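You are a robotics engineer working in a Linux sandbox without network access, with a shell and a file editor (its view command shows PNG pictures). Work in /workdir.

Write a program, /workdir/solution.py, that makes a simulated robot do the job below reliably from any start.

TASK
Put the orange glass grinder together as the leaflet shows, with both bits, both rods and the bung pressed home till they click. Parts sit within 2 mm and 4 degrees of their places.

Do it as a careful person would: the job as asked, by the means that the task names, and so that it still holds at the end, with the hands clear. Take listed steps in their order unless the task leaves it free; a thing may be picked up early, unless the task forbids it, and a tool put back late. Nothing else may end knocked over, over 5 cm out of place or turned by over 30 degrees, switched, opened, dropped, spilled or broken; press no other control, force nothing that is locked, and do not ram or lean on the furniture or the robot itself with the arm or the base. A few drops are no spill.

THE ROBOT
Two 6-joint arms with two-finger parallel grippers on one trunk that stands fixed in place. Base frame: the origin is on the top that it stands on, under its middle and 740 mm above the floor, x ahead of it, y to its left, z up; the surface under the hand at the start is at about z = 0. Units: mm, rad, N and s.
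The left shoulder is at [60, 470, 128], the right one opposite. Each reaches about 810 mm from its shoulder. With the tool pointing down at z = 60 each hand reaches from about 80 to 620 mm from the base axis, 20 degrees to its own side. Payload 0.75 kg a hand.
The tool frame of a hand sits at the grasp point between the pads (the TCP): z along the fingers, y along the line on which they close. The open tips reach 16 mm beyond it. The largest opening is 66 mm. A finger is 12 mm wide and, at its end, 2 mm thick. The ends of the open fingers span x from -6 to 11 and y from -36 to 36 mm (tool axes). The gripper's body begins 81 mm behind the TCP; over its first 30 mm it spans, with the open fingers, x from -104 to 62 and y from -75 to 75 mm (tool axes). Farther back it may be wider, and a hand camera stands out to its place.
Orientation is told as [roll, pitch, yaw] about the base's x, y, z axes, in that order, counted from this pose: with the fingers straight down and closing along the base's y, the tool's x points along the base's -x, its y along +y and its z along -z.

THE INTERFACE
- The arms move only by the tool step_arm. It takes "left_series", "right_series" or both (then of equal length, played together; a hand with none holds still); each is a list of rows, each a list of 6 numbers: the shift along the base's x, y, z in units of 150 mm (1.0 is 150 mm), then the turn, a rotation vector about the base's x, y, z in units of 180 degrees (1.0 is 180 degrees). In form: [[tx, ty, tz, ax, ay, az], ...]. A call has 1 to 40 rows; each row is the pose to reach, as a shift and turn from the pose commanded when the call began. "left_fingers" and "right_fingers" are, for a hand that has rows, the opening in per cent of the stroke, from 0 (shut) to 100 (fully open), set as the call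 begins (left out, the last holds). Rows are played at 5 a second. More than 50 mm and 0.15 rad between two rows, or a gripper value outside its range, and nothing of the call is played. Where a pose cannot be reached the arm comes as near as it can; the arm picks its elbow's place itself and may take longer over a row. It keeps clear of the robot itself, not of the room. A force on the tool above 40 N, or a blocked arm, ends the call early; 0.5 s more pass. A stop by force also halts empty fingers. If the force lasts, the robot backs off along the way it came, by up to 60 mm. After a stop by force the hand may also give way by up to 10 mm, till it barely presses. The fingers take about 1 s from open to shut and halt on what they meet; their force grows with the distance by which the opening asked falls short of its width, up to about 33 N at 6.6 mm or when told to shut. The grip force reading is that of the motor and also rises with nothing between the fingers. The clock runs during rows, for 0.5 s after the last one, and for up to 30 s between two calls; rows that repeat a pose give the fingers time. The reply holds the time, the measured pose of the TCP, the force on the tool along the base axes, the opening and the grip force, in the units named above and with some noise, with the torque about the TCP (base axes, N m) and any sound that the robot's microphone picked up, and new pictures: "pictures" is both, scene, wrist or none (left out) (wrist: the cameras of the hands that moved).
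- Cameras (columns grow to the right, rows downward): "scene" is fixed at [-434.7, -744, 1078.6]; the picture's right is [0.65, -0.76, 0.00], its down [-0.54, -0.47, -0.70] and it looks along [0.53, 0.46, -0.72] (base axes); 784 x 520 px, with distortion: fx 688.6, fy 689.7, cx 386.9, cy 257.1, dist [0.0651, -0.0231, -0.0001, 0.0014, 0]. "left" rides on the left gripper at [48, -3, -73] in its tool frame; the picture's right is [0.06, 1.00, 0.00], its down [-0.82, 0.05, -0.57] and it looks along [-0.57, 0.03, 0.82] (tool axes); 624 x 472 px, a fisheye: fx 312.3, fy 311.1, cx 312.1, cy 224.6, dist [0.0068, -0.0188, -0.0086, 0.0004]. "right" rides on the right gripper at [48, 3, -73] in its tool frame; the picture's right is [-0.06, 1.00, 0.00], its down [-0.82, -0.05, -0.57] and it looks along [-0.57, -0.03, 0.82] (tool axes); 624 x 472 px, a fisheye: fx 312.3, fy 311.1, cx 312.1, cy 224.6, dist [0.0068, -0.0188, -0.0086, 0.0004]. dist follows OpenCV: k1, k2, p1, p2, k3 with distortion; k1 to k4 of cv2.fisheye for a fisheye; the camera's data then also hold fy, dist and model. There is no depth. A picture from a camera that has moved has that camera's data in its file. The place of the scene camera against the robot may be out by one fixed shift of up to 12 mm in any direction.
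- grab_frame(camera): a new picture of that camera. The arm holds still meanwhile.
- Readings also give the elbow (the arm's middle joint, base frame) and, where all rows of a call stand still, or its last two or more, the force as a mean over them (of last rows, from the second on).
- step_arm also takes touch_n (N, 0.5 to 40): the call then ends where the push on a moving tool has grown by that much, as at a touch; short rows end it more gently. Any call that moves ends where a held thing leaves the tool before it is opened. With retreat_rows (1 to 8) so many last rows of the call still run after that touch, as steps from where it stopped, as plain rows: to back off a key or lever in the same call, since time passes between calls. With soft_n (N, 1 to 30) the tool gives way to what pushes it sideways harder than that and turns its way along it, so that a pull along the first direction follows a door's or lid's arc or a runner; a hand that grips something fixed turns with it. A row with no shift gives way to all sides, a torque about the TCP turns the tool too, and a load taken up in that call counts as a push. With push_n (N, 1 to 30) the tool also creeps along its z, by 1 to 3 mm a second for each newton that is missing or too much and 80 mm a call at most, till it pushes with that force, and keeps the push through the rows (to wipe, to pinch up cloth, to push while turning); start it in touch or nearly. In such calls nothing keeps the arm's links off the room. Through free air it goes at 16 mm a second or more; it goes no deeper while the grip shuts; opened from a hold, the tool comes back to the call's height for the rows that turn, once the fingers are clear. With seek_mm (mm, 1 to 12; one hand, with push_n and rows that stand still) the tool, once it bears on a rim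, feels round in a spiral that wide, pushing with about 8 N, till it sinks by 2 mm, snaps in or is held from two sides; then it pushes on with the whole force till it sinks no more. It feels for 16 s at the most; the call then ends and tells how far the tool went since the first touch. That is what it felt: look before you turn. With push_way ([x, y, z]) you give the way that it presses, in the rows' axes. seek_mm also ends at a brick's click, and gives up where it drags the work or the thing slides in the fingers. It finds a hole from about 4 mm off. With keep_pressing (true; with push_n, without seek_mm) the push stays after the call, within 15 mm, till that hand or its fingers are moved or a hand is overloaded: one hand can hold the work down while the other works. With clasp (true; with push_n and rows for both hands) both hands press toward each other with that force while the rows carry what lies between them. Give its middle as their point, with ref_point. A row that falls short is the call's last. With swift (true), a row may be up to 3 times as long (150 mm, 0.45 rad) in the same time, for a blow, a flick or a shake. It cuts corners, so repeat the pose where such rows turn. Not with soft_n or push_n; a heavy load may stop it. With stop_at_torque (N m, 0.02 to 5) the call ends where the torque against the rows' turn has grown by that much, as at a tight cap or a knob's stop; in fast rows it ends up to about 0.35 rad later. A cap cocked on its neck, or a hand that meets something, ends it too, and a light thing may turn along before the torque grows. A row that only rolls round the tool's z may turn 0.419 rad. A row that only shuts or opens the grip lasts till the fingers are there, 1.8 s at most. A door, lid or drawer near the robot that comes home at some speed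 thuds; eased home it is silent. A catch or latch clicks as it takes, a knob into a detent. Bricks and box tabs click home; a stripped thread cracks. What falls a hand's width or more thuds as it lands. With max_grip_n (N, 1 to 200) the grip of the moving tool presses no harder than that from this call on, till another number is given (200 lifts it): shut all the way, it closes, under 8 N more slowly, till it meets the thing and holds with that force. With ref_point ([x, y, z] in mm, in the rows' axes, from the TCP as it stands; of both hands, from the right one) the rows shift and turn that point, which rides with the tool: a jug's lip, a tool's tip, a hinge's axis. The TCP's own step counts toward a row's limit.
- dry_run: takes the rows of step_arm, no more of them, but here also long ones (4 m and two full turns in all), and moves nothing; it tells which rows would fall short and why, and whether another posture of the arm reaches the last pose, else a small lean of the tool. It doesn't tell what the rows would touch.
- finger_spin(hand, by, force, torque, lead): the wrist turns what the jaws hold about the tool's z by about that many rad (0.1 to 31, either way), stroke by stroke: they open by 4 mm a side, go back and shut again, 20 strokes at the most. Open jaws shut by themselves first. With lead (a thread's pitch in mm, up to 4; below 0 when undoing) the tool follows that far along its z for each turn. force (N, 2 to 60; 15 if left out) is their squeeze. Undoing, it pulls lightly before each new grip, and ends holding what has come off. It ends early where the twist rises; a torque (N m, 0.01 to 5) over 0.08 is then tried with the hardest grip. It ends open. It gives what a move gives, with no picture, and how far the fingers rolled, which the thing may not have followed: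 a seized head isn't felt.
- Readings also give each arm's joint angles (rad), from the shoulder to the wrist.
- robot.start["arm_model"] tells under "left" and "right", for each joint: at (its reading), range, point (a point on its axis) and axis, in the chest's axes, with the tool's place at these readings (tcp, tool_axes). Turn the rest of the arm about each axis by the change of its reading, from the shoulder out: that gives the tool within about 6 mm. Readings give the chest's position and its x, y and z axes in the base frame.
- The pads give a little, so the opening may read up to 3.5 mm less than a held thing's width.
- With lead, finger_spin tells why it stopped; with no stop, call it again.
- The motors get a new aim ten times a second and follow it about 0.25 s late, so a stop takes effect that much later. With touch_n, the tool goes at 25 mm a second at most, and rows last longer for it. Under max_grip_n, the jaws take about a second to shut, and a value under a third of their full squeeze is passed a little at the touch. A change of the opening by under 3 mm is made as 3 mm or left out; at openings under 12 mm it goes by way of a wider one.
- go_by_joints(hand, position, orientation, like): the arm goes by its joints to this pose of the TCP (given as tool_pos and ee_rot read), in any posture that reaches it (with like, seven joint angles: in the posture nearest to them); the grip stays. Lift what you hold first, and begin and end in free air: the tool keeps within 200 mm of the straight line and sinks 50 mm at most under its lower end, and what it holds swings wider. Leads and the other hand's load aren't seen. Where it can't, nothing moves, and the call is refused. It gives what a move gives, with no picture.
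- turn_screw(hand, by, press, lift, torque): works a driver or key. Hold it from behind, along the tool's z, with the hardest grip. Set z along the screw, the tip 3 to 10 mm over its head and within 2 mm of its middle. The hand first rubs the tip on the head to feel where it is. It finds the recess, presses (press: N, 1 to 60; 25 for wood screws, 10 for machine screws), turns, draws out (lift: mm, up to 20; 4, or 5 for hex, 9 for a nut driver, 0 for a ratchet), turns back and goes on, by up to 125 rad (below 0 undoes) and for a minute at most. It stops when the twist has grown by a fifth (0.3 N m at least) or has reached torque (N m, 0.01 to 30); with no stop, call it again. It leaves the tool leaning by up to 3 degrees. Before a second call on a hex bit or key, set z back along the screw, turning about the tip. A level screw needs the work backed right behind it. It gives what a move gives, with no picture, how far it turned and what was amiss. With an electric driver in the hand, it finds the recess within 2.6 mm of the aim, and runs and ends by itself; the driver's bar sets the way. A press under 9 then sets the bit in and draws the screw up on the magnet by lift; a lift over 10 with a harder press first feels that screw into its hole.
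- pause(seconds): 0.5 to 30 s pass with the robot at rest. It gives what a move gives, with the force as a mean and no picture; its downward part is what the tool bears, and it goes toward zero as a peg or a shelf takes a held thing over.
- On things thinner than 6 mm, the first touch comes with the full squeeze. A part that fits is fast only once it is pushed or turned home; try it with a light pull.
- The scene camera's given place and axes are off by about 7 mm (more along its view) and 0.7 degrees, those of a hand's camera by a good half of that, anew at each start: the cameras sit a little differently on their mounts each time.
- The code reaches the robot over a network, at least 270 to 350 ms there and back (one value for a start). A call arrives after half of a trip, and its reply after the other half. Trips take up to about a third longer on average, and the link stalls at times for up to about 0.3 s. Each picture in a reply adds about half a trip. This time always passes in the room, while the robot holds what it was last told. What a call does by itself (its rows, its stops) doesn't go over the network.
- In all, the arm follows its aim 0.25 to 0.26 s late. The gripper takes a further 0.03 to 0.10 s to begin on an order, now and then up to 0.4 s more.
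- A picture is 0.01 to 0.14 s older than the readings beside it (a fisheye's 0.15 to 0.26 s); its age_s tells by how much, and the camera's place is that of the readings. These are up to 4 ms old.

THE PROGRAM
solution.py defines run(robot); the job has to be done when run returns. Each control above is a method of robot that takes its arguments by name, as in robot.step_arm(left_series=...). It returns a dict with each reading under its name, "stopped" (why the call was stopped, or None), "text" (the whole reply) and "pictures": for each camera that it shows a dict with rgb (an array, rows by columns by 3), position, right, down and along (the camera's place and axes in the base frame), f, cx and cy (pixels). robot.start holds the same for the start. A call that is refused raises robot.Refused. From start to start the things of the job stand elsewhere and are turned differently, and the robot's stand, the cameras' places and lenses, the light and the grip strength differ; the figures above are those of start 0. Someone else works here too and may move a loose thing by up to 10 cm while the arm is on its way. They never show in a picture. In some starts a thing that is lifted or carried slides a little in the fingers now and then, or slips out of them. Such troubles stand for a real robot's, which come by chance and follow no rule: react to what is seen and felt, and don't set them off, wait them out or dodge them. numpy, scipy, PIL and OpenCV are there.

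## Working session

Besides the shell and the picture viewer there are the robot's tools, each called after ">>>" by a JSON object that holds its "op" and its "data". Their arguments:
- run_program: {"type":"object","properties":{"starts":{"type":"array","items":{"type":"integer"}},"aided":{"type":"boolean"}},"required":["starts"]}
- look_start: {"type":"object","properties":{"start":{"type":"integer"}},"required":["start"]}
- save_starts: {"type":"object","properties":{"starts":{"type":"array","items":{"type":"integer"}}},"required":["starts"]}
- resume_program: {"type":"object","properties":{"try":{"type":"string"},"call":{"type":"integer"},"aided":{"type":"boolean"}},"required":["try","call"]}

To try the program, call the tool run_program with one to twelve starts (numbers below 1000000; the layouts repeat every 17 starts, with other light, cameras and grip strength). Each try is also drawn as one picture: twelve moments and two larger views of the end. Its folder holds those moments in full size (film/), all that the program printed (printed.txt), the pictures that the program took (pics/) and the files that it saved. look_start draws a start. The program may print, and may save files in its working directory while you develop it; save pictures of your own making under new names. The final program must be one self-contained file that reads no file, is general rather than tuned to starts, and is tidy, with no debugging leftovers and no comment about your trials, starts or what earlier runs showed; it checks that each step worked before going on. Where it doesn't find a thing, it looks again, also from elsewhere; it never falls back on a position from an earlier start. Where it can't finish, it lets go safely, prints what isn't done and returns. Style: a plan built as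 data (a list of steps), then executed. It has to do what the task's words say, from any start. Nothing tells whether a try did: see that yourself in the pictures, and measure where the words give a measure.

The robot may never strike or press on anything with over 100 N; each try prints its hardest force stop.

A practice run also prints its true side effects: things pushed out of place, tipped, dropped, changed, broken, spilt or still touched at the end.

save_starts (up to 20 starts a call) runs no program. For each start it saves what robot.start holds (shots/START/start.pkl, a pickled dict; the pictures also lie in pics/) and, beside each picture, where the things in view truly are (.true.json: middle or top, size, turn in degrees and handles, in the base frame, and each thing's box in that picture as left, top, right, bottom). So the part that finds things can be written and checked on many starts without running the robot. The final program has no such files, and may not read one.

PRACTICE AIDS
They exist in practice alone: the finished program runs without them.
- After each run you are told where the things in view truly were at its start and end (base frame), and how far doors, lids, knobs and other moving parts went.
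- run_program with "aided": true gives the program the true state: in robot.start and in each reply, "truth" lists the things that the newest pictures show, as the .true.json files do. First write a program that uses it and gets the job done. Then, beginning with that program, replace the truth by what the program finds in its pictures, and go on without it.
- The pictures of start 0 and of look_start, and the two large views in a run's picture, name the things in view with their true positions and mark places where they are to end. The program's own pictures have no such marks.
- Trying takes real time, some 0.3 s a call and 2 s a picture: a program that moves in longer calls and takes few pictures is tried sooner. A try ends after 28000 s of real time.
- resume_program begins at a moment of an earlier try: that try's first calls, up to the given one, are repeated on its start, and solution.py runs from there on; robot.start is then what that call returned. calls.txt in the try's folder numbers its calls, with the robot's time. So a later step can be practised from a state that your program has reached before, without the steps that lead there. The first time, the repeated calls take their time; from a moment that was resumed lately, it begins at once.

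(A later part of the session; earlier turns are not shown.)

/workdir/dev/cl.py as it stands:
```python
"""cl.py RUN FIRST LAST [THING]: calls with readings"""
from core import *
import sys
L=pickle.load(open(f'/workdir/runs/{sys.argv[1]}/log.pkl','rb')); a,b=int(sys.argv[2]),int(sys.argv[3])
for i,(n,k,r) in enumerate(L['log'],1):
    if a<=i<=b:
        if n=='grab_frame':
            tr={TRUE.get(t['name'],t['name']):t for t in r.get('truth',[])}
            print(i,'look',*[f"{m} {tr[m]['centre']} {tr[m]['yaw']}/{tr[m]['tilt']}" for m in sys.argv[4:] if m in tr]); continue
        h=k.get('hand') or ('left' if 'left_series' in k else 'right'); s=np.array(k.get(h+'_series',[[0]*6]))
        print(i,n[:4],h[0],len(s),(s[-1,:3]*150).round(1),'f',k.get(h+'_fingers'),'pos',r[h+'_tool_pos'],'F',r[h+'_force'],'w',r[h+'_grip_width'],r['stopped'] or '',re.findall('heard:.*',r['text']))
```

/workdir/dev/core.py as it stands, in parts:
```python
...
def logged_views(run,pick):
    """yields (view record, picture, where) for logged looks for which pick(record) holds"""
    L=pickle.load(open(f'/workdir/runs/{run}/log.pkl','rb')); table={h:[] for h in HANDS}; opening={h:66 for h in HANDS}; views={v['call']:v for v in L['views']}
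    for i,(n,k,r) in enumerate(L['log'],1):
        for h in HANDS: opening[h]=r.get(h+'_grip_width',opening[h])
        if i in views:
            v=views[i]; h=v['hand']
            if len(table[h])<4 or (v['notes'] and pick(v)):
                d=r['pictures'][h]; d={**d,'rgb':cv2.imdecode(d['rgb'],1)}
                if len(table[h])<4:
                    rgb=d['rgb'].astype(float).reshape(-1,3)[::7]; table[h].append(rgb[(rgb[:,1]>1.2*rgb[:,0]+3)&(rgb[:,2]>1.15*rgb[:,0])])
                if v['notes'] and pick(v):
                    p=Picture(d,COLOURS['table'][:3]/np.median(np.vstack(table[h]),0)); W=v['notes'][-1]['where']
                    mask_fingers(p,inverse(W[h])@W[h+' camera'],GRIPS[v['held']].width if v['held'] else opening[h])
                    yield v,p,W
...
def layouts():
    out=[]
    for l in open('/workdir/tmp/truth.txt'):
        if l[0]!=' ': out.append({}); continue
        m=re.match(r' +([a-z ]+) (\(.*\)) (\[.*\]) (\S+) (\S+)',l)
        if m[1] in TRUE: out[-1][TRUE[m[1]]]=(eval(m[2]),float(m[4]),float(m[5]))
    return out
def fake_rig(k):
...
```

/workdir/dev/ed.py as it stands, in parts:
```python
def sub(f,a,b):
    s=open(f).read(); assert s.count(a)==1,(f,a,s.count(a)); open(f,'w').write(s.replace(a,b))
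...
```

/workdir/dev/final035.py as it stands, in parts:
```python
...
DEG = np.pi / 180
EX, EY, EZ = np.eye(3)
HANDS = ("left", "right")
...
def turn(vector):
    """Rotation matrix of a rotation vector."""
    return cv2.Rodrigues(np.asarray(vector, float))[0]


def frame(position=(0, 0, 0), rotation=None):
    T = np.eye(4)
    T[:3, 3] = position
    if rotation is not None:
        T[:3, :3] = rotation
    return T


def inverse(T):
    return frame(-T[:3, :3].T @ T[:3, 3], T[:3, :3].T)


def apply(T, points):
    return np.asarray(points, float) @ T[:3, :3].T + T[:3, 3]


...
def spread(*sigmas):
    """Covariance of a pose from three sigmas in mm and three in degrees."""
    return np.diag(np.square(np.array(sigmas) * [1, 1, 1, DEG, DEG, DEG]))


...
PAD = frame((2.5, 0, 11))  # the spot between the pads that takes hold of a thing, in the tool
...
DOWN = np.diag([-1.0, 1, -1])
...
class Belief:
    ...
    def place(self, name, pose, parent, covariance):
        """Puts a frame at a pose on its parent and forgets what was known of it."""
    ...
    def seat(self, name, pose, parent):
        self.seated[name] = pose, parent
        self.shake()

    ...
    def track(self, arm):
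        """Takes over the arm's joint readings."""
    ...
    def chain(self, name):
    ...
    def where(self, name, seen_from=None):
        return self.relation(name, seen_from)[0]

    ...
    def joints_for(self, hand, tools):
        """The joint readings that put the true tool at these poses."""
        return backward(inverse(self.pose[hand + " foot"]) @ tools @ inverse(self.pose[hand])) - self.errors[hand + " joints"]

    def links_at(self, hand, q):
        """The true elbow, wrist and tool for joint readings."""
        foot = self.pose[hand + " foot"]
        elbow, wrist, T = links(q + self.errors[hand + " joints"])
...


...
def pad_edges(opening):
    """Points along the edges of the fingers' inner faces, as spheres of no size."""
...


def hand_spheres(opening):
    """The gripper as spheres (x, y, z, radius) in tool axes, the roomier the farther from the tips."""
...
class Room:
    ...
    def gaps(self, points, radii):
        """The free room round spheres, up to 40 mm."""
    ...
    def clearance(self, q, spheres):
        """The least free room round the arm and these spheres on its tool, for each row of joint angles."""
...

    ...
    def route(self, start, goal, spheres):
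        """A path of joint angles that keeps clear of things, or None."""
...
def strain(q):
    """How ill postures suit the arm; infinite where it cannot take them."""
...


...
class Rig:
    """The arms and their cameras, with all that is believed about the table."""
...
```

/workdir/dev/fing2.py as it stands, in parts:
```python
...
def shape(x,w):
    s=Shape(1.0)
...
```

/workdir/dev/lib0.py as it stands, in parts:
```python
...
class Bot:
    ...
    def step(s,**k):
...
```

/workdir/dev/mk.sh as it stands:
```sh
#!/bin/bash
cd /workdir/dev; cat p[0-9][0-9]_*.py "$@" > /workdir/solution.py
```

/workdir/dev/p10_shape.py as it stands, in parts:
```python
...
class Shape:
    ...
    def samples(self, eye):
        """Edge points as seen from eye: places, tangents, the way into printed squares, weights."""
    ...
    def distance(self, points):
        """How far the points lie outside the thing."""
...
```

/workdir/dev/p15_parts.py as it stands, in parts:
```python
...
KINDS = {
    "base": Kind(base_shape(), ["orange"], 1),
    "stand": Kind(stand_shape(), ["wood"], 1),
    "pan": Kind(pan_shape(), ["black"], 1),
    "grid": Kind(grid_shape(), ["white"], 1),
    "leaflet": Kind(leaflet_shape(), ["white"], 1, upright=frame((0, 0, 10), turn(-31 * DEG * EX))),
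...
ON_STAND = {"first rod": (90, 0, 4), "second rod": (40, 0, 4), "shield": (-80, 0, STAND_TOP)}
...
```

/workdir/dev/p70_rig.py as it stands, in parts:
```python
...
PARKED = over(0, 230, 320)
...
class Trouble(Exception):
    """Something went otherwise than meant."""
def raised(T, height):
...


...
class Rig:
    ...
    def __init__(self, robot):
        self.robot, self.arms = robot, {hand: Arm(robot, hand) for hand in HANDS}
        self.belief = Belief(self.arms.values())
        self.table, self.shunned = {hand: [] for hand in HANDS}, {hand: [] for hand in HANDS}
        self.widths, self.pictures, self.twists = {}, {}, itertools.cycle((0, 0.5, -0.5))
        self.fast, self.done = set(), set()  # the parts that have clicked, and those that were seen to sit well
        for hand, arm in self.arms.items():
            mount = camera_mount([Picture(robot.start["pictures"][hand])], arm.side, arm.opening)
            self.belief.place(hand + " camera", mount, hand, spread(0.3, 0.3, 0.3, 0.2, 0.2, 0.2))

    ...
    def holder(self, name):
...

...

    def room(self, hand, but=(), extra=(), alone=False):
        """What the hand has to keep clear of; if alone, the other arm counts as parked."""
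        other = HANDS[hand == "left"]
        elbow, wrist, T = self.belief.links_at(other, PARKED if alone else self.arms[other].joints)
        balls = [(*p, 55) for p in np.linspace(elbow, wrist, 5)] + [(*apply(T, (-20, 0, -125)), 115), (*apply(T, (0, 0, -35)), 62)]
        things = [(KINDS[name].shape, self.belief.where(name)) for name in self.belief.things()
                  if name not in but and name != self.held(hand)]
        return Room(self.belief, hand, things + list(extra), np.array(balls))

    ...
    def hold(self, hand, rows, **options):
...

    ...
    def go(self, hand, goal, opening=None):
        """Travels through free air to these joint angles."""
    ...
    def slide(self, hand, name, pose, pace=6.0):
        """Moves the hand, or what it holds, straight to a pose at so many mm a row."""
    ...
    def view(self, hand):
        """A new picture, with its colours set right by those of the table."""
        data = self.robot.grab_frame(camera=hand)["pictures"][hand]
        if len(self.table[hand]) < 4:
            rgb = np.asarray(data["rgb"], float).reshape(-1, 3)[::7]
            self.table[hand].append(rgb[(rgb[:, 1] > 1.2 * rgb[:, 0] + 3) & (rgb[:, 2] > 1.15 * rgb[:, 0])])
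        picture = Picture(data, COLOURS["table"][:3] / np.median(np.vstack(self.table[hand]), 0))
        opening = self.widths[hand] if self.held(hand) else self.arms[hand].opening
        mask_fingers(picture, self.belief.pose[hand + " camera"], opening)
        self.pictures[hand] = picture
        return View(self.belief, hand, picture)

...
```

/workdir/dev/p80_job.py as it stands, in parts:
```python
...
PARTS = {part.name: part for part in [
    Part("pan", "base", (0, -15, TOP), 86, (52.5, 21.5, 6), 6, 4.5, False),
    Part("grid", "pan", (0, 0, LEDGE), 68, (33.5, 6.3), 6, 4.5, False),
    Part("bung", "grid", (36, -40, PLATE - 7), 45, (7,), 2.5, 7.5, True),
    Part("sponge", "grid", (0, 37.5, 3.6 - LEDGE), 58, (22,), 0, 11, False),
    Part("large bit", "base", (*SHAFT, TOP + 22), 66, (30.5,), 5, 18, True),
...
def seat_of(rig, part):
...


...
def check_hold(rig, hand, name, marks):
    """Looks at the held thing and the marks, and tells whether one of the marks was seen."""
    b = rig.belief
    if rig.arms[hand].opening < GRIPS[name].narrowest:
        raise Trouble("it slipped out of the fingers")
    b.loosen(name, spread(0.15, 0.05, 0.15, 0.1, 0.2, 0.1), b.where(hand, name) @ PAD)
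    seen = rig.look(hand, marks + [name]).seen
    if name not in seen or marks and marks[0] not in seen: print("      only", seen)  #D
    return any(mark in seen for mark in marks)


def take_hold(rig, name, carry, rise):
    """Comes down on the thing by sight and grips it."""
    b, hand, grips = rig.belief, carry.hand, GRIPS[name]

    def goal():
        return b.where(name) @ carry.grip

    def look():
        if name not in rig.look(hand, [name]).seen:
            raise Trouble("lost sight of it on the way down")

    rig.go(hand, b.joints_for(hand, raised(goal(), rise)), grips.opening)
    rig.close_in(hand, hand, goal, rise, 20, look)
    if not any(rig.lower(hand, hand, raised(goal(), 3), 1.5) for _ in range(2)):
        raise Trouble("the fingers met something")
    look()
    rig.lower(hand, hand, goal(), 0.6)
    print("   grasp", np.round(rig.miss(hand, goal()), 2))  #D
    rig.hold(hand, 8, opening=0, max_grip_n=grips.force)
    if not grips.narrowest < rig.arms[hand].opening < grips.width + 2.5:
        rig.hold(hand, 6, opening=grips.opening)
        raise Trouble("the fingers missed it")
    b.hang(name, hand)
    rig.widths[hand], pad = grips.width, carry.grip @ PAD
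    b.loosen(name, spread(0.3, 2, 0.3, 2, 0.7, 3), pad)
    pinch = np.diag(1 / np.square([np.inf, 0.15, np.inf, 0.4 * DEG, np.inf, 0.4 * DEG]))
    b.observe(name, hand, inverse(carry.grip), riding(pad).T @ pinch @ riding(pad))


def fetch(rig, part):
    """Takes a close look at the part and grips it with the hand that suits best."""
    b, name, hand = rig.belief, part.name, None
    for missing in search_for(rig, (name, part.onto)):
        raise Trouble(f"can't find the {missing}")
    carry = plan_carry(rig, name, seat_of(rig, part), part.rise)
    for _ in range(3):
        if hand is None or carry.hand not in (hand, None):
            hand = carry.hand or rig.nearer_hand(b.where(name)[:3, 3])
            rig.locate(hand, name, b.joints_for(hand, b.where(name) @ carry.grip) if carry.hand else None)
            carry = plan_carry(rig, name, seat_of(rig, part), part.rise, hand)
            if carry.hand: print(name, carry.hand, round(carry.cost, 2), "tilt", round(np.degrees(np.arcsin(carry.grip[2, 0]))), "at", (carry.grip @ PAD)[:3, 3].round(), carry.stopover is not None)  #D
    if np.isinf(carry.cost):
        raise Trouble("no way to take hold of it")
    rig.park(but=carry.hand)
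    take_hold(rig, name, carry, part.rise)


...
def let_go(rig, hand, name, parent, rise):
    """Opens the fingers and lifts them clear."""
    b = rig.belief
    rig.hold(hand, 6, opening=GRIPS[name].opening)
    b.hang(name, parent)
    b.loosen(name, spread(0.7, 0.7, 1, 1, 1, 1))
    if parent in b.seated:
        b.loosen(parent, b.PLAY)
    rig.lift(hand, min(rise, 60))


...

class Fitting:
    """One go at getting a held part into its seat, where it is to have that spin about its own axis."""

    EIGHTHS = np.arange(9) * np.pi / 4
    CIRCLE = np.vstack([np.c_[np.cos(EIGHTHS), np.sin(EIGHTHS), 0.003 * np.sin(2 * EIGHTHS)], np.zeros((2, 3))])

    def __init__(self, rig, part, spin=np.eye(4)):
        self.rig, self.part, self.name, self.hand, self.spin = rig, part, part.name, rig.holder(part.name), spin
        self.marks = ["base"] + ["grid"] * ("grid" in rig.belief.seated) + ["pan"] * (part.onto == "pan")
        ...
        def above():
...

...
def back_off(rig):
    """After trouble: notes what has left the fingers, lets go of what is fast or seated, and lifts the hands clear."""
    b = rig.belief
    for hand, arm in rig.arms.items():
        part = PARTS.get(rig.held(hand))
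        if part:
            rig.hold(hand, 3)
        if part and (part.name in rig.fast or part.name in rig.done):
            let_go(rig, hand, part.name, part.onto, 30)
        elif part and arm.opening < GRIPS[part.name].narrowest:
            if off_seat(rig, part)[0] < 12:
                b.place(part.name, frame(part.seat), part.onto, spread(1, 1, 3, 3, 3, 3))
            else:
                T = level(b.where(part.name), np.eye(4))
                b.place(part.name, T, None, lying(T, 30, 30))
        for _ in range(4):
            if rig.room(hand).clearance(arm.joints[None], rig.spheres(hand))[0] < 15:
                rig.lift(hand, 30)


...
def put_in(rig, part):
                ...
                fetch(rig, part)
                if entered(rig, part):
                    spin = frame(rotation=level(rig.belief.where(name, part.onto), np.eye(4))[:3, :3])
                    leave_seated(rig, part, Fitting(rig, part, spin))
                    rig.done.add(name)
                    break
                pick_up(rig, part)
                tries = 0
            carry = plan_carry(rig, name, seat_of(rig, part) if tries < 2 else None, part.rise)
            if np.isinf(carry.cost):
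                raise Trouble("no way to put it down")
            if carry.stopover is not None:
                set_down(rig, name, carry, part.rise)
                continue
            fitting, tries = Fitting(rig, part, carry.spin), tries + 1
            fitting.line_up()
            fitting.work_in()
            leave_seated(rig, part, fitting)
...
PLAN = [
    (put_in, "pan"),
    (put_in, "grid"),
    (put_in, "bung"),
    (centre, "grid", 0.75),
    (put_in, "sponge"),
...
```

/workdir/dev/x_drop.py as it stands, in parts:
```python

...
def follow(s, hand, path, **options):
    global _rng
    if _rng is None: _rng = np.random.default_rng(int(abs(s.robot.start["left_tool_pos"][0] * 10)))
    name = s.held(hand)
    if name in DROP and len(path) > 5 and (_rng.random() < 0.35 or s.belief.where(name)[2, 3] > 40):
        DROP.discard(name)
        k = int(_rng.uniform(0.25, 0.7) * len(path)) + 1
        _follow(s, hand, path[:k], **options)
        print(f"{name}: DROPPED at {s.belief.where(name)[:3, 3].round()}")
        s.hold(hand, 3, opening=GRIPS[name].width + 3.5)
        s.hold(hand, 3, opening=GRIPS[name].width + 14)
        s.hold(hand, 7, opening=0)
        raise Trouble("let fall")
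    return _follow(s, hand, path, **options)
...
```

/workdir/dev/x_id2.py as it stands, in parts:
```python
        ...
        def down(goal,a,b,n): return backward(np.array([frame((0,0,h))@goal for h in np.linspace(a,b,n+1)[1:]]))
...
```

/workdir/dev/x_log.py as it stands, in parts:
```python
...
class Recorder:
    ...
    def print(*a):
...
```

```bash
cd /workdir/dev; export OMP_NUM_THREADS=1; cat > p75_grips.py <<'E'


# ------------------------------------------------------------------ choosing how to take hold

class Grips:
    """Ways to hold a thing across one width, as tool poses in its axes: one row for each way, one column
    for each turn of the thing that leaves it looking the same. Endwise, the fingers close along its axis."""

    TILTS = [*np.arange(-60, 61, 7.5), -75, 75, -90, 90, -135, 135]

    def __init__(self, name, width, spots, headings, best_tilt=0, force=200, endwise=False):
        self.name, self.width, self.force, self.endwise = name, width, force, endwise
        self.opening, self.narrowest = min(width + 15, 66), max(width - 5, 0.4 * width)
        ways = list(itertools.product(spots, headings, [0] if endwise and not KINDS[name].repeats else self.TILTS))
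        self.tools = np.array([KINDS[name].turns @ frame(spot[:3], turn(EX * endwise * 90 * DEG) @ turn(EZ * heading * DEG)
                                                         @ turn(EY * tilt * DEG) @ DOWN) @ inverse(PAD) for spot, heading, tilt in ways])
        self.cost = np.array([spot[3] + 0.8 * ((tilt - best_tilt) / 45) ** 2 + 0.02 * bool(best_tilt) * max(0, tilt + 8) for spot, _, tilt in ways])


# Spots are x, y, z and how much worse they hold than the best one. A tilt below zero shows the camera a thing's side.
# A thing's first grips are the usual ones; the others are for where it may have fallen.
GRIPS = [
    Grips("pan", 2.75, [(0, 66.5, 14, 0), (0, -66.5, 14, 0)], (0, 180)),
    Grips("grid", 3.2, [(61.2, 0, 14, 0), (-61.2, 0, 14, 0)], (90, 270)),
    Grips("bung", 22, [(0, 0, 14.5, 0), (0, 0, 16.5, 0.3), (0, 0, 10, 2)], (0,), -10, force=18),
    Grips("bung", 19, [(0, 0, 9.5, 3)], (0, 180), force=18, endwise=True),
    Grips("sponge", 26, [(0, 0, 36, 0)], (90,), force=10),
    Grips("sponge", 13, [(0, 0, 36, 3)], (0,), force=10),
    Grips("sponge", 46, [(0, 0, 23, 3)], (0, 180), force=10, endwise=True),
    Grips("large bit", 19, [(0, 0, 13, 0), (0, 0, 16, 0.1)], (0,), -10),
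    Grips("large bit", 22, [(0, 0, 11, 3)], (0, 180), endwise=True),
    Grips("small bit", 14, [(0, 0, 7.5, 0), (0, 0, 9.5, 0.2)], (0,), -10),
    Grips("small bit", 29, [(0, 0, 14.3, 3)], (0, 180), endwise=True),
    *[Grips(rod, 10, [(0, 0, 33, 0), (0, 0, 48, 0.3), (0, 0, 64, 0.6)], (0,), -20) for rod in ("first rod", "second rod")],
    Grips("shield", 5, [(0, 0, 93, 0), (25, 0, 93, 0.3), (-25, 0, 93, 0.3)], (0,)),
    Grips("shield", 32, [(62, 0, 16, 3), (-62, 0, 16, 3)], (0, 180), endwise=True),
]


def grip_costs(rig, hand, grips, pose, tools, rise, other=PARKED):
    """For each of these ways to hold the thing at that pose and to rise from there: its cost and its best turn."""
    b, name, tools = rig.belief, grips.name, pose @ tools
    low, high = b.joints_for(hand, tools), b.joints_for(hand, raised(tools, rise))
    cost = np.maximum(strain(low), strain(high)) + np.where(np.abs(high - low).max(-1) < 1.0, 0, np.inf)
    for q in rig.shunned[hand]:
        cost += 0.1 + 0.4 * np.exp(-4 * np.sum((low - q) ** 2, -1))
    able = np.isfinite(cost) & (tools[..., 2, 2] < -0.4)
    cost[~able] = np.inf
    if able.any():
        spheres, room = hand_spheres(grips.opening), rig.room(hand, [name], [(KINDS[name].shape, pose)], other)
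        stages = [low[able] + share * (high - low)[able] for share in (0, 0.15, 0.5)]
        near, far = (np.min([room.clearance(q, spheres[part]) for q in stages], 0) for part in (spheres[:, 2] > -10, spheres[:, 2] <= -10))
        others = rig.room(hand, [name], other=other)
        near = np.minimum(near, others.clearance(low[able], pad_edges(grips.width)))
        sight = np.linspace(b.pose[hand + " camera"][:, 3], PAD[:, 3], 16)[:-3] @ tools[able][:, :3].transpose(0, 2, 1)
        cost[able] += np.clip(0.25 * (6 - others.gaps(sight, 0).min(1)), 0, 1.5)
        cost[able] += 0.1 * np.maximum(0, 3.5 - near) ** 2 + 0.04 * np.maximum(0, 5 - far) ** 2 + 3 * np.maximum(0, 0.5 - np.minimum(near, far))
        cost[able] += np.where(np.minimum(near, far) > -3, 0, np.inf)
    return cost.min(1), cost.argmin(1)


# A hand holds a thing with one of some grips and takes it to a stopover on the table or, if there is none, to its seat;
# there it has that spin about its own axis.
Carry = collections.namedtuple("Carry", "cost hand grips grip spin stopover", defaults=[np.inf] + [None] * 5)


def cheapest(carries):
    return min(carries, key=lambda carry: carry.cost, default=Carry())


def holds(rig, name, pose, rise, favoured=None):
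    """The ways to take the thing at that pose, as (hand, grips, tools, costs, best turns); with no pose, the way it is held now."""
    if pose is None:
        hand = rig.holder(name)
        return [(hand, rig.grips[hand], (KINDS[name].turns @ rig.belief.where(hand, name))[None], 0, [0])]
    found = []
    for hand, grips in itertools.product(HANDS, [grips for grips in GRIPS if grips.name == name]):
        costs, turns = grip_costs(rig, hand, grips, pose, grips.tools, rise)
        able = np.isfinite(costs)
        if able.any():
            found.append((hand, grips, grips.tools[able], (costs + grips.cost - 0.3 * (hand == favoured))[able], turns[able]))
    return found


def best_carry(rig, starts, goal, rise):
    """The best carry from one of these holds to a pose."""
    best = Carry()
    for hand, grips, tools, costs, first in starts:
        if np.min(costs) < best.cost:
            more, last = grip_costs(rig, hand, grips, goal, tools, rise)
            way = np.argmin(costs + more)
            grip = tools[way, first[way]]
            best = cheapest([best, Carry((costs + more)[way], hand, grips, grip, tools[way, last[way]] @ inverse(grip))])
    return best


def stopovers(rig, name):
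    """Poses in which the thing could be set down on free spots of the table, upright or on its side."""
    kind, chosen = KINDS[name], []
    spots = np.array(list(itertools.product(range(80, 461, 20), range(-400, 401, 20), [10.0])))
    free = np.min([shape.distance(apply(back, spots)) for shape, back, *_ in rig.room("left", [name]).things], 0)
    free -= np.linalg.norm(kind.size[:2]) / 2
    for i in np.argsort(np.hypot(spots[:, 0] - 200, spots[:, 1]) - 3 * np.minimum(free, 70)):
        if free[i] > 20 and len(chosen) < 5 and all(np.linalg.norm(spots[i] - spot) > 110 for spot in chosen):
            chosen.append(spots[i])
    rests = kind.rests[:1]
    if rig.holder(name) or rig.belief.where(name)[2, 2] < 0.3:
        rests += [rest for rest in kind.rests if abs(rest[2, 2]) < 0.1][:1]
    for rest, spot in itertools.product(rests, chosen):
        for yaw in np.arange(0, 360, 45) if rest[2, 2] < 0.9 else np.arange(0, 360 / kind.repeats, 30) if kind.repeats else [0]:
            yield frame(spot * (1, 1, 0), turn(EZ * yaw * DEG)) @ rest


def plan_carry(rig, name, seat, rise, favoured=None):
    """How to get the thing to its seat: with one grip if that goes well, or else by way of the table.
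    With no seat, it is to be set down. The cost is infinite where there is no way."""
    held = rig.holder(name) is not None
    starts = holds(rig, name, None if held else rig.belief.where(name), rise, favoured)
    best = Carry() if seat is None else best_carry(rig, starts, seat, rise)
    for pose in stopovers(rig, name) if best.cost > (5 if held else 3.5) else ():
        first = best_carry(rig, starts, raised(pose, 10 * held), rise)
        if first.cost + 1.5 < best.cost:
            onward = 3 * (1 - pose[2, 2]) if seat is None else min(20, best_carry(rig, holds(rig, name, pose, rise), seat, rise).cost)
            best = cheapest([best, first._replace(cost=first.cost + 1.5 + onward, stopover=raised(pose, 10 * held))])
    return best


def plan_handover(rig, name, seat, rise):
    """Joint angles with which the holding hand offers the thing upright, and the other hand's carry from there."""
    giver, grips = rig.holder(name), next(grips for grips in GRIPS if grips.name == name)
    taker, plans = HANDS[giver == "left"], []
    poses = np.array([frame((x, y, z), turn(EZ * yaw * DEG))
                      for x, y, z, yaw in itertools.product((160, 240, 320), (-160, -80, 0, 80, 160), (130, 200), range(0, 360, 20))])
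    q = rig.belief.joints_for(giver, poses @ rig.belief.where(giver, name))
    costs = strain(q) + np.where(rig.room(giver).clearance(q, rig.spheres(giver)) > 30, 0, np.inf)
    onward = grips.cost + np.minimum(5, grip_costs(rig, taker, grips, seat, grips.tools, rise)[0])
    for i in np.argsort(costs)[:60]:
        more, turns = grip_costs(rig, taker, grips, poses[i], grips.tools, rise, q[i])
        way = np.argmin(more + onward)
        plans.append((q[i], Carry(costs[i] + (more + onward)[way], taker, grips, grips.tools[way, turns[way]])))
    return min(plans, key=lambda plan: plan[1].cost)
E
python3 - <<'E'
from ed import *
f='p70_rig.py'
sub(f,'self.widths, self.pictures, self.twists','self.grips, self.pictures, self.twists')
sub(f,'self.widths[hand] if','self.grips[hand].width if')
sub(f,'''    def room(self, hand, but=(), extra=(), alone=False):
        """What the hand has to keep clear of; if alone, the other arm counts as parked."""
        other = HANDS[hand == "left"]
        elbow, wrist, T = self.belief.links_at(other, PARKED if alone else self.arms[other].joints)
''','''    def room(self, hand, but=(), extra=(), other=None):
        """What the hand has to keep clear of, with the other arm where it is or at other joint angles."""
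        arm = self.arms[HANDS[hand == "left"]]
        elbow, wrist, T = self.belief.links_at(arm.name, arm.joints if other is None else other)
''')
f='p80_job.py'
sub(f,'if rig.arms[hand].opening < GRIPS[name].narrowest:','if rig.arms[hand].opening < rig.grips[hand].narrowest:')
sub(f,'b, hand, grips = rig.belief, carry.hand, GRIPS[name]','b, hand, grips = rig.belief, carry.hand, carry.grips')
sub(f,'rig.widths[hand], pad = grips.width, carry.grip @ PAD','rig.grips[hand], pad = grips, carry.grip @ PAD')
sub(f,'rig.hold(hand, 6, opening=GRIPS[name].opening)','rig.hold(hand, 6, opening=rig.grips[hand].opening)')
sub(f,'arm.opening < GRIPS[part.name].narrowest','arm.opening < rig.grips[hand].narrowest')
sub(f,'''    for hand, arm in rig.arms.items():
        part = PARTS.get(rig.held(hand))
''','''    for hand in sorted(HANDS, key=lambda hand: rig.held(hand) is not None):
        arm, part = rig.arms[hand], PARTS.get(rig.held(hand))
''')
sub(f,'''class Fitting:''','''def hand_over(rig, part):
    """Holds the part upright for the other hand, which takes it from above."""
    giver = rig.holder(part.name)
    q, carry = plan_handover(rig, part.name, seat_of(rig, part), part.rise)
    print("   hand over", giver, round(carry.cost, 2), q.round(2))  #D
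    if np.isinf(carry.cost):
        raise Trouble("no way to hand it over")
    rig.go(giver, q)
    check_hold(rig, giver, part.name, [])
    take_hold(rig, part.name, carry, part.rise)
    rig.hold(giver, 6, opening=rig.grips[giver].opening)
    rig.slide(giver, giver, rig.belief.where(giver) @ frame(-35 * EZ))
    rig.go(giver, PARKED)


class Fitting:''')
sub(f,'''            carry = plan_carry(rig, name, seat_of(rig, part) if tries < 2 else None, part.rise)
''','''            if name == "shield" and rig.grips[rig.holder(name)].endwise:  # lying flat, it offers no other grip
                hand_over(rig, part)
            carry = plan_carry(rig, name, seat_of(rig, part) if tries < 2 else None, part.rise)
''')
sub(f,'''"at", (carry.grip @ PAD)[:3, 3].round(),''','''"at", (carry.grip @ PAD)[:3, 3].round(), "w", carry.grips.width,''')
sub('x_drop.py','GRIPS[name].width + 3.5','s.grips[hand].width + 3.5')
sub('x_drop.py','GRIPS[name].width + 14','s.grips[hand].width + 14')
sub('core.py',"GRIPS[v['held']].width if","next(g.width for g in GRIPS if g.name==v['held']) if")
E
grep -n "GRIPS\[\|alone" p*.py; cat t_plan.py t_lying.py
```

```text
p20_picture.py:148:    `info` and `pull` are the normal equations of the picture alone, for a nudge of `pose`;
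from core import *
import sys,time
for k in map(int,sys.argv[1:]):
    rig=fake_rig(k); b=rig.belief; line=[]; t0=time.time()
    for st in PARTS.values():
        if st.name in b.pose:
            c=plan_carry(rig,st.name,seat_of(rig,st),st.rise)
            if c.hand:
                tilt=np.degrees(np.arcsin((c.grip[:3,0])[2]))
                s=f"{st.name[:7]} {c.hand[0]} {c.cost:.1f} t{tilt:.0f}{'*' if c.stopover is not None else ''}"
                if st.name=='large bit': s+=' z%.0f cam%.1f'%((c.grip@PAD)[2,3],(c.spin@c.grip)[1,0])
                line.append(s)
            else: line.append(st.name+' NONE')
        b.place(st.name,frame(st.seat),st.onto,spread(1,1,1,1,1,1))
    print(k,' | '.join(line),round(time.time()-t0),flush=True)
"""t_lying.py NAME REST N : plans for a thing moved at random and resting so"""
from core import *
import sys,time
name,rest,N=sys.argv[1],int(sys.argv[2]),int(sys.argv[3])
rng=np.random.default_rng(1); step=PARTS[name]; PLAN=list(PARTS.values()); out=[]; t0=time.time()
def scene(k):
    rig=fake_rig(k); b=rig.belief
    if name in ON_STAND: b.hang(name,None)
    for s in PLAN[:PLAN.index(step)]: b.seat(s.name,frame(s.seat),s.onto)
    return rig
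cases=[(14,(409,331),y) for y in (166,-14,76,-104)]*(name=='bung')+[(i%17,None,None) for i in range(N) if name in layouts()[i%17] or name in ON_STAND]
for k,xy,yaw in cases:
    rig=scene(k); b=rig.belief; home=b.where(name)[:2,3]
    while True:
        a=rng.uniform(0,2*np.pi); p=np.array(xy) if xy else home+rng.uniform(50,95)*np.array([np.cos(a),np.sin(a)])
        T=frame(rotation=turn(EZ*(yaw if xy else rng.uniform(0,360))*DEG))@KINDS[name].rests[rest]; T[:2,3]+=p-apply(T,KINDS[name].middle)[:2]
        if xy or rig.room('left',[name]).gaps(np.array([[*p,45.0]]),0)[0]>KINDS[name].size[:2].max()/2+20 and min(s.distance(apply(bk,[[*p,10.0]]))[0] for s,bk,*_ in rig.room('left',[name]).things)>KINDS[name].size[:2].max()/2+12: break
    b.place(name,T,None,spread(*[.1]*6)); chain=[]
    for _ in range(4):
        c=plan_carry(rig,name,seat_of(rig,step),step.rise)
        chain.append(f"{c.cost:.1f}" + ('' if c.hand is None else c.hand[0]+f"{np.degrees(np.arctan2(c.grip[2,0],-c.grip[2,2])):.0f}") + ('' if c.stopover is None else 'U' if c.stopover[2,2]>.9 else 'L'))
        if c.stopover is None: break
        b.place(name,c.stopover@c.spin,None,spread(*[.1]*6))
    out.append(f"{k}:"+'>'.join(chain))
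print(' '.join(out)); print('inf',sum('inf' in o for o in out),'of',len(out),time.time()-t0)
```

```bash
cd /workdir/dev; export OMP_NUM_THREADS=1; cat > t_drop.py <<'E'
"""t_drop.py NAME N MAXGAP: plans for a thing fallen near the base"""
from core import *
import sys,time
name,N,G=sys.argv[1],int(sys.argv[2]),float(sys.argv[3]); kind=KINDS[name]
rng=np.random.default_rng(2); step=PARTS[name]; PLAN=list(PARTS.values()); out=[]; t0=time.time()
for i in range(N):
    k=i%17
    if not all(n in layouts()[k] for n in ('base','stand','leaflet')): continue
    rig=fake_rig(k); b=rig.belief
    for s in PLAN[:PLAN.index(step)]: b.seat(s.name,frame(s.seat),s.onto)
    rest=kind.rests[rng.integers(1 if name in ON_STAND else 0,len(kind.rests))]
    b.place(name,frame((0,0,900)),None,spread(*[.1]*6))
    things=rig.room('left',[name]).things
    while True:
        T=frame(rotation=turn(EZ*rng.uniform(0,6.3)))@rest; T[:2,3]+=b.where('base')[:2,3]+rng.uniform(-260,260,2)
        P=apply(T,kind.shape.samples(np.array([100.,0,0]))[0]); gaps=[s.distance(apply(bk,P)).min() for s,bk,*_ in things]
        if min(gaps)>0 and gaps[0]<G and min(s.distance(apply(bk,apply(T,kind.middle)[None]))[0] for s,bk,*_ in things)>0: break
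    b.place(name,T,None,spread(*[.1]*6)); chain=[]
    for _ in range(4):
        c=plan_carry(rig,name,seat_of(rig,step),step.rise)
        chain.append(f"{c.cost:.1f}" + ('' if c.hand is None else c.hand[0]+f"w{c.grips.width}") + ('' if c.stopover is None else 'U' if c.stopover[2,2]>.9 else 'L'))
        if c.stopover is None: break
        if name=='shield':
            rig.arms[c.hand].joints=b.joints_for(c.hand,raised(T,90)@c.grip); b.track(rig.arms[c.hand]); b.place(name,inverse(c.grip),c.hand,spread(*[.1]*6))
            q,c2=plan_handover(rig,name,seat_of(rig,step),step.rise); path=rig.room(c.hand).route(rig.arms[c.hand].joints,q,rig.spheres(c.hand))
            chain.append(f"H{c2.cost:.1f} {q.round(1)} {path is not None}"); break
        b.place(name,c.stopover@c.spin,None,spread(*[.1]*6))
    out.append(f"{k}:t{np.degrees(np.arccos(rest[2,2])):.0f}g{gaps[0]:.0f}:"+'>'.join(chain))
print(name,' '.join(out)); print('inf',sum('inf' in o for o in out),'of',len(out),time.time()-t0)
E
(python3 t_plan.py 0 3 7; timeout 250 python3 t_drop.py shield 8 80; timeout 280 python3 t_drop.py "second rod" 24 40) > /workdir/tmp/o1.txt 2>&1 & (timeout 180 python3 t_drop.py "large bit" 14 40; timeout 180 python3 t_drop.py "sponge" 14 40;  timeout 180 python3 t_drop.py "bung" 14 40 )> /workdir/tmp/o2.txt 2>&1; wait; cat /workdir/tmp/o1.txt /workdir/tmp/o2.txt
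```

```text
0 pan l 0.4 t-15 | grid r 0.4 t0 | bung r 0.3 t-7 | sponge r 0.0 t0 | large b r 0.2 t-15 z13 cam-1.0 | small b r 0.3 t-7 | first r r 0.1 t-30 | second  l 0.0 t-15 | shield l 1.0 t-45 8
3 pan l 0.0 t0 | grid r 0.5 t0 | bung l 2.8 t-60 | sponge r 0.0 t0 | large b r 1.3 t7 z16 cam1.0 | small b r 0.2 t-7 | first r l 0.0 t-15 | second  l 0.0 t-15 | shield l 3.3 t-45* 10
7 pan l 0.6 t22 | grid r 0.3 t0 | bung l 0.3 t-15 | sponge r 0.1 t7 | small b r 0.5 t0 | first r l 0.3 t-38 | second  l 0.0 t-15 | shield l 0.7 t-38 5
shield 0:t94g5:24.7lw32L>H0.8 [-1.5  0.3  0.4  2.1  1.  -0.8] True 1:t94g67:24.7rw32L>H5.9 [ 1.7  0.1  0.6 -1.8  1.3 -2.4] True 2:t94g6:24.7rw32L>H2.2 [ 0.7  0.8 -0.5  1.5  1.7 -0.3] True 3:t94g76:24.5lw32L>H2.6 [-0.9  0.7 -0.3 -1.5  1.7 -2.8] True 4:t94g68:24.7rw32L>H1.3 [ 1.4  0.7 -0.3 -2.1  0.7  0.6] True 5:t94g59:24.7rw32L>H2.3 [ 0.7  0.8 -0.5  1.5  1.7 -0.3] True 6:t94g8:24.7lw32L>H1.3 [-0.7  0.3  0.7 -1.4  1.7  1. ] True 7:t94g30:24.7lw32L>H0.8 [-1.5  0.3  0.4  2.1  1.  -0.8] True
inf 0 of 8 44.70601987838745
second rod 0:t94g15:14.6rw10L>1.6lw10 1:t94g31:12.7rw10L>1.6rw10 2:t94g10:6.0rw10L>1.6rw10 3:t94g5:inf 4:t94g30:14.5lw10L>1.9lw10 5:t94g19:16.5rw10L>4.0lw10 6:t94g13:4.7lw10 7:t94g18:8.9rw10 8:t94g23:2.2rw10 9:t94g15:3.0rw10U>0.0lw10 10:t94g40:9.4rw10L>3.0rw10U>0.0rw10 12:t94g22:3.1lw10U>0.0rw10 14:t94g36:10.4lw10L>1.5lw10 15:t94g29:3.1lw10U>0.0lw10 16:t94g27:4.6lw10 0:t94g5:14.7rw10L>1.6lw10 1:t94g2:inf 2:t94g6:14.1lw10L>1.5lw10 3:t94g33:17.3lw10L>2.9lw10U>0.0rw10 4:t94g11:inf 5:t94g38:2.0lw10 6:t94g29:15.0rw10U>0.0rw10
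inf 3 of 22 178.74609851837158
large bit 0:t180g21:inf 1:t0g14:0.7rw19 2:t180g35:36.5rw19L>13.3rw22L>2.8rw19U>0.1rw19 3:t90g25:6.3lw22L>1.4lw19 4:t180g0:23.0rw19L>1.2lw19 5:t90g2:inf 6:t0g2:2.1lw19U>0.0rw19 7:t90g3:24.5rw19L>4.3rw19L>1.1rw19 8:t90g14:4.5rw19U>1.9lw19 9:t0g30:0.1rw19 10:t90g8:inf 12:t90g23:2.8rw19U>0.1rw19
inf 3 of 12 131.01060223579407
sponge 0:t90g5:inf 1:t0g37:0.0rw26 2:t90g39:inf 3:t90g20:24.2rw46L>6.7rw26U>0.1rw26 4:t90g25:16.0rw46L>6.4lw26 5:t0g21:5.7rw13U>0.0rw26 6:t90g4:7.5lw26 7:t90g20:inf 8:t90g12:4.7rw26 9:t0g26:0.3rw26 10:t90g14:6.7rw26U>0.2rw26 12:t90g34:6.9lw26U>0.1rw26
inf 3 of 12 35.11630153656006
bung 0:t180g19:inf 1:t46g34:1.6lw22 2:t46g27:1.6lw22 3:t46g26:1.6lw22 4:t180g7:51.1rw22L>6.0rw19L>1.5lw22 5:t90g11:inf 6:t90g9:7.9lw22L>1.7rw22 7:t180g15:22.8rw22L>5.3rw22L>2.1rw22 8:t46g14:0.4lw22 9:t46g34:0.7rw22 10:t90g7:20.9lw19L>1.9rw22 12:t46g24:0.9rw22
inf 2 of 12 89.67964959144592
```

```bash
cd /workdir/dev; cat > x_drop.py <<'E'

_follow = Rig.follow
DROP = {"sponge", "bung", "large bit", "small bit", "first rod", "second rod", "shield"}
_rng = None
def follow(s, hand, path, **options):
    global _rng
    if _rng is None: _rng = np.random.default_rng(int(abs(s.robot.start["left_tool_pos"][0] * 10)))
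    name = s.held(hand)
    if name in DROP and len(path) > 5 and _rng.random() < 0.55:
        DROP.discard(name)
        k = int(_rng.uniform(0.4, 0.9) * len(path)) + 1
        _follow(s, hand, path[:k], **options)
        print(f"{name}: DROPPED at {s.belief.where(name)[:3, 3].round()}")
        s.hold(hand, 3, opening=s.grips[hand].width + 3.5)
        s.hold(hand, 3, opening=s.grips[hand].width + 14)
        s.hold(hand, 7, opening=0)
        raise Trouble("let fall")
    return _follow(s, hand, path, **options)
Rig.follow = follow
E
cat > x_short.py <<'E'

PLAN = PLAN[-3:]
DROP = {"shield"}
ATTEMPTS = 5
E
./mk.sh x_drop.py x_short.py x_log.py
```

```text
(no output)
```

>>> {"op": "run_program", "data": {"starts": [1,3,5,7], "aided": true}}

```text
start 1: the program ran to its end; ended at 633 s after 337 calls; force stops 2, the hardest at 40 N; side effects: none; picture: runs/036_start1/film.png
truly, at the start (base frame, mm): grinder motor base middle [244.0, -48.0, 63.0], turned -155.0 degrees; grinder water pan middle [117.0, 228.0, 13.0], turned -27.0 degrees; grinder work grid middle [111.0, -276.0, 12.0], turned 76.0 degrees; wick sponge middle [277.0, -201.0, 23.0], turned 143.0 degrees; splash shield middle [352.0, 343.0, 69.0], turned -71.0 degrees; large grinding bit middle [274.0, -390.0, 11.0], turned -95.0 degrees; small grinding bit middle [387.0, -225.0, 15.0], turned -29.0 degrees; filler bung middle [397.0, -46.0, 10.0], turned 143.0 degrees; shield rod middle [391.0, 229.0, 42.0], turned -71.0 degrees; shield rod middle [407.0, 182.0, 42.0], turned -71.0 degrees; draining stand middle [378.0, 267.0, 16.0], turned -71.0 degrees; grinder leaflet middle [569.0, -228.0, 133.0], turned -78.0 degrees
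truly, at the end (base frame, mm): grinder motor base middle [244.0, -48.0, 63.0], turned -155.0 degrees; grinder water pan middle [117.0, 228.0, 13.0], turned -27.0 degrees; grinder work grid middle [111.0, -276.0, 12.0], turned 76.0 degrees; wick sponge middle [277.0, -201.0, 23.0], turned 143.0 degrees; splash shield middle [468.0, 398.0, 51.0], turned 179.0 degrees; large grinding bit middle [274.0, -390.0, 11.0], turned -95.0 degrees; small grinding bit middle [387.0, -225.0, 15.0], turned -29.0 degrees; filler bung middle [397.0, -46.0, 10.0], turned 143.0 degrees; shield rod middle [331.0, -94.0, 96.0], turned -155.0 degrees; shield rod middle [222.0, -144.0, 96.0], turned -156.0 degrees; draining stand middle [375.0, 270.0, 16.0], turned -71.0 degrees; grinder leaflet middle [569.0, -228.0, 133.0], turned -78.0 degrees
[200] shield: DROPPED at [341. 348.  71.]
[203] shield: let fall
[337] not done: pan, grid, bung, sponge, large bit, small bit, shield

start 3: the program ran to its end; ended at 605 s after 313 calls; force stops 1, the hardest at 40 N; side effects: none; picture: runs/036_start3/film.png
truly, at the start (base frame, mm): grinder motor base middle [171.0, -6.0, 63.0], turned 173.0 degrees; grinder water pan middle [208.0, 193.0, 13.0], turned 90.0 degrees; grinder work grid middle [258.0, -251.0, 12.0], turned -114.0 degrees; wick sponge middle [63.0, -240.0, 23.0], turned -165.0 degrees; splash shield middle [390.0, 317.0, 69.0], turned -91.0 degrees; large grinding bit middle [206.0, -418.0, 11.0], turned 91.0 degrees; small grinding bit middle [135.0, -176.0, 15.0], turned 34.0 degrees; filler bung middle [436.0, 185.0, 11.0], turned 87.0 degrees; shield rod middle [389.0, 197.0, 42.0], turned -91.0 degrees; shield rod middle [389.0, 147.0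, 42.0], turned -91.0 degrees; grinder leaflet middle [519.0, -232.0, 133.0], turned -91.0 degrees; draining stand middle [389.0, 237.0, 16.0], turned -91.0 degrees
truly, at the end (base frame, mm): grinder motor base middle [171.0, -6.0, 63.0], turned 173.0 degrees; grinder water pan middle [208.0, 193.0, 13.0], turned 90.0 degrees; grinder work grid middle [258.0, -251.0, 12.0], turned -114.0 degrees; wick sponge middle [63.0, -240.0, 23.0], turned -165.0 degrees; splash shield middle [261.0, 359.0, 51.0], turned 150.0 degrees; large grinding bit middle [206.0, -418.0, 11.0], turned 91.0 degrees; small grinding bit middle [135.0, -176.0, 15.0], turned 34.0 degrees; filler bung middle [436.0, 185.0, 11.0], turned 87.0 degrees; shield rod middle [221.0, -91.0, 96.0], turned -170.0 degrees; shield rod middle [102.0, -75.0, 96.0], turned 155.0 degrees; draining stand middle [385.0, 242.0, 16.0], turned -91.0 degrees; grinder leaflet middle [519.0, -232.0, 133.0], turned -91.0 degrees
[179] shield: DROPPED at [384. 323.  57.]
[182] shield: let fall
[313] not done: pan, grid, bung, sponge, large bit, small bit, shield

start 5: the program ran to its end; ended at 544 s after 233 calls; force stops 0; side effects: none; picture: runs/036_start5/film.png
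truly, at the start (base frame, mm): grinder motor base middle [191.0, -59.0, 63.0], turned -79.0 degrees; grinder water pan middle [137.0, 271.0, 13.0], turned -174.0 degrees; grinder work grid middle [199.0, -271.0, 12.0], turned -76.0 degrees; wick sponge middle [350.0, -232.0, 23.0], turned 84.0 degrees; splash shield middle [381.0, 346.0, 69.0], turned -109.0 degrees; large grinding bit middle [174.0, -392.0, 11.0], turned -74.0 degrees; small grinding bit middle [321.0, -285.0, 15.0], turned 98.0 degrees; filler bung middle [123.0, 90.0, 10.0], turned -45.0 degrees; shield rod middle [341.0, 233.0, 42.0], turned -109.0 degrees; shield rod middle [324.0, 185.0, 42.0], turned -109.0 degrees; grinder leaflet middle [517.0, -269.0, 133.0], turned -97.0 degrees; draining stand middle [354.0, 270.0, 16.0], turned -109.0 degrees
truly, at the end (base frame, mm): grinder motor base middle [191.0, -59.0, 63.0], turned -79.0 degrees; grinder water pan middle [137.0, 271.0, 13.0], turned -174.0 degrees; grinder work grid middle [199.0, -271.0, 12.0], turned -76.0 degrees; wick sponge middle [350.0, -232.0, 23.0], turned 84.0 degrees; splash shield middle [299.0, 162.0, 20.0], turned 36.0 degrees; large grinding bit middle [174.0, -392.0, 11.0], turned -74.0 degrees; small grinding bit middle [321.0, -285.0, 15.0], turned 98.0 degrees; filler bung middle [123.0, 90.0, 10.0], turned -45.0 degrees; shield rod middle [257.0, 15.0, 96.0], turned -143.0 degrees; shield rod middle [279.0, -103.0, 96.0], turned -166.0 degrees; draining stand middle [351.0, 272.0, 16.0], turned -110.0 degrees; grinder leaflet middle [517.0, -269.0, 133.0], turned -97.0 degrees
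[178] shield: DROPPED at [282.   5. 194.]
[181] shield: let fall
[197] shield: can't get a close look at the shield
[212] shield: can't get a close look at the shield
[218] shield: lost sight of it on the way down
[231] shield: the fingers met something
[233] not done: pan, grid, bung, sponge, large bit, small bit, shield

start 7: the program ran to its end; ended at 543 s after 275 calls; force stops 0; side effects: none; picture: runs/036_start7/film.png
truly, at the start (base frame, mm): grinder motor base middle [291.0, -43.0, 63.0], turned -95.0 degrees; grinder water pan middle [170.0, 274.0, 13.0], turned -129.0 degrees; grinder work grid middle [199.0, -241.0, 12.0], turned -43.0 degrees; wick sponge middle [263.0, -438.0, 23.0], turned -38.0 degrees; splash shield middle [432.0, 329.0, 69.0], turned -81.0 degrees; small grinding bit middle [218.0, -418.0, 15.0], turned -119.0 degrees; filler bung middle [458.0, 41.0, 10.0], turned 0.0 degrees; shield rod middle [450.0, 210.0, 42.0], turned -81.0 degrees; shield rod middle [457.0, 161.0, 42.0], turned -81.0 degrees; draining stand middle [444.0, 250.0, 16.0], turned -81.0 degrees; grinder leaflet middle [611.0, -89.0, 133.0], turned -90.0 degrees
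truly, at the end (base frame, mm): grinder motor base middle [291.0, -43.0, 63.0], turned -94.0 degrees; grinder water pan middle [170.0, 274.0, 13.0], turned -129.0 degrees; grinder work grid middle [199.0, -241.0, 12.0], turned -43.0 degrees; wick sponge middle [263.0, -438.0, 23.0], turned -38.0 degrees; splash shield middle [370.0, -48.0, 133.0], turned -95.0 degrees; large grinding bit middle [484.0, -53.0, 11.0], turned 174.0 degrees; small grinding bit middle [218.0, -418.0, 15.0], turned -119.0 degrees; filler bung middle [458.0, 41.0, 10.0], turned 0.0 degrees; shield rod middle [374.0, 11.0, 96.0], turned -140.0 degrees; shield rod middle [365.0, -109.0, 96.0], turned -141.0 degrees; draining stand middle [440.0, 251.0, 16.0], turned -82.0 degrees
[205] shield: DROPPED at [442. 125. 165.]
[208] shield: let fall
[275] not done: pan, grid, bung, sponge, large bit, small bit
```

```bash
cd /workdir/dev; export OMP_NUM_THREADS=1; for k in 1 3 7; do echo == $k; sed -n '/DROPPED/,$p' ../runs/036_start$k/notes.txt | grep -v "only\|circle" | cut -c1-150; done; echo == 5;  sed -n '/DROPPED/,$p' ../runs/036_start5/notes.txt;  python3 cl.py 036_start5 176 233 "splash shield" | grep look | cut -c1-80 | head -3
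```

```text
== 1
[200] shield: DROPPED at [341. 348.  71.]
[203] shield: let fall
[207] shield left 21.51 tilt 0 at [ 0.  0. 93.] w 5 True
[213]    close left [30.49  2.39  0.96  0.23]
[221]    grasp [0.5  0.87 0.32]
[230]    close shield [18.16  1.25  0.92  0.36]
[239] shield left 21.41 tilt 0 at [ 0.  0. 93.] w 5 True
[245]    close left [ 3.47e+01  1.99e+00 -3.00e-02  1.70e-01]
[253]    grasp [0.56 0.7  0.51]
[262]    close shield [18.51  1.55  0.1   0.19]
[271] shield left 21.41 tilt 0 at [ 0.  0. 93.] w 5 True
[277]    close left [35.14  0.93  0.98  0.47]
[286]    grasp [ 0.47 -1.35  0.5 ]
[295]    close shield [17.88  1.11 -1.46  0.28]
[305] shield left 21.41 tilt 0 at [ 0.  0. 93.] w 5 True
[311]    close left [34.17  0.64  1.95  0.19]
[319]    grasp [ 0.45 -0.88  0.6 ]
[328]    close shield [19.62  1.54  2.28  0.16]
[337] not done: pan, grid, bung, sponge, large bit, small bit, shield
== 3
[179] shield: DROPPED at [384. 323.  57.]
[182] shield: let fall
[186] shield left 21.48 tilt 0 at [ 0.  0. 93.] w 5 True
[192]    close left [35.67  2.02  0.51  0.25]
[202]    grasp [ 0.59 -1.55  0.57]
[211]    close shield [19.48  0.3  -0.05  0.33]
[219] shield left 21.4 tilt 0 at [ 0.  0. 93.] w 5 True
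[225]    close left [34.53  1.8   1.05  0.35]
[233]    grasp [0.46 0.64 0.11]
[242]    close shield [18.61  1.18  0.88  0.37]
[251] shield left 21.4 tilt 0 at [ 0.  0. 93.] w 5 True
[257]    close left [34.65  1.38  0.97  0.34]
[265]    grasp [0.45 0.83 0.25]
[274]    close shield [18.85  1.38  0.07  0.26]
[282] shield left 21.4 tilt 0 at [ 0.  0. 93.] w 5 True
[288]    close left [35.01  1.36  0.68  0.32]
[297]    grasp [0.24 0.12 0.1 ]
[306]    close shield [19.24  1.    0.52  0.28]
[313] not done: pan, grid, bung, sponge, large bit, small bit, shield
== 7
[205] shield: DROPPED at [442. 125. 165.]
[208] shield: let fall
[212] shield left 0.64 tilt -38 at [ 0.  0. 93.] w 5 False
[218]    close left [33.75  1.07  0.34  0.3 ]
[227]    grasp [ 0.35 -0.81  0.54]
[238]    close shield [14.23  0.37  0.14  0.32]
[250]    rim 51 [0.89 4.59 0.59]
[265]    felt [0.6 1.9 1.5] [ 10.8 -12.8   6.4]
[267]    seen [0.5 1.5 1.6] 
[270]    after True [0.79 3.11 1.27]
[272]    after True [1.33 2.89 2.59]
[274]    after True [0.95 0.99 0.47]
[275] not done: pan, grid, bung, sponge, large bit, small bit
== 5
[178] shield: DROPPED at [282.   5. 194.]
[181] shield: let fall
[197] shield: can't get a close look at the shield
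[212] shield: can't get a close look at the shield
[216] shield left 25.47 tilt 0 at [62. -0. 16.] w 32 True
[218] shield: lost sight of it on the way down
[220] shield left 26.18 tilt 0 at [-62.   0.  16.] w 32 True
[226]    close left [32.02  1.22 -2.45  0.49]
[231] shield: the fingers met something
[233] not done: pan, grid, bung, sponge, large bit, small bit, shield
177 look splash shield [377.0, 348.0, 153.0] -110.0/0
185 look splash shield [299.0, 162.0, 20.0] 36.0/90
187 look splash shield [299.0, 162.0, 20.0] 36.0/90
```

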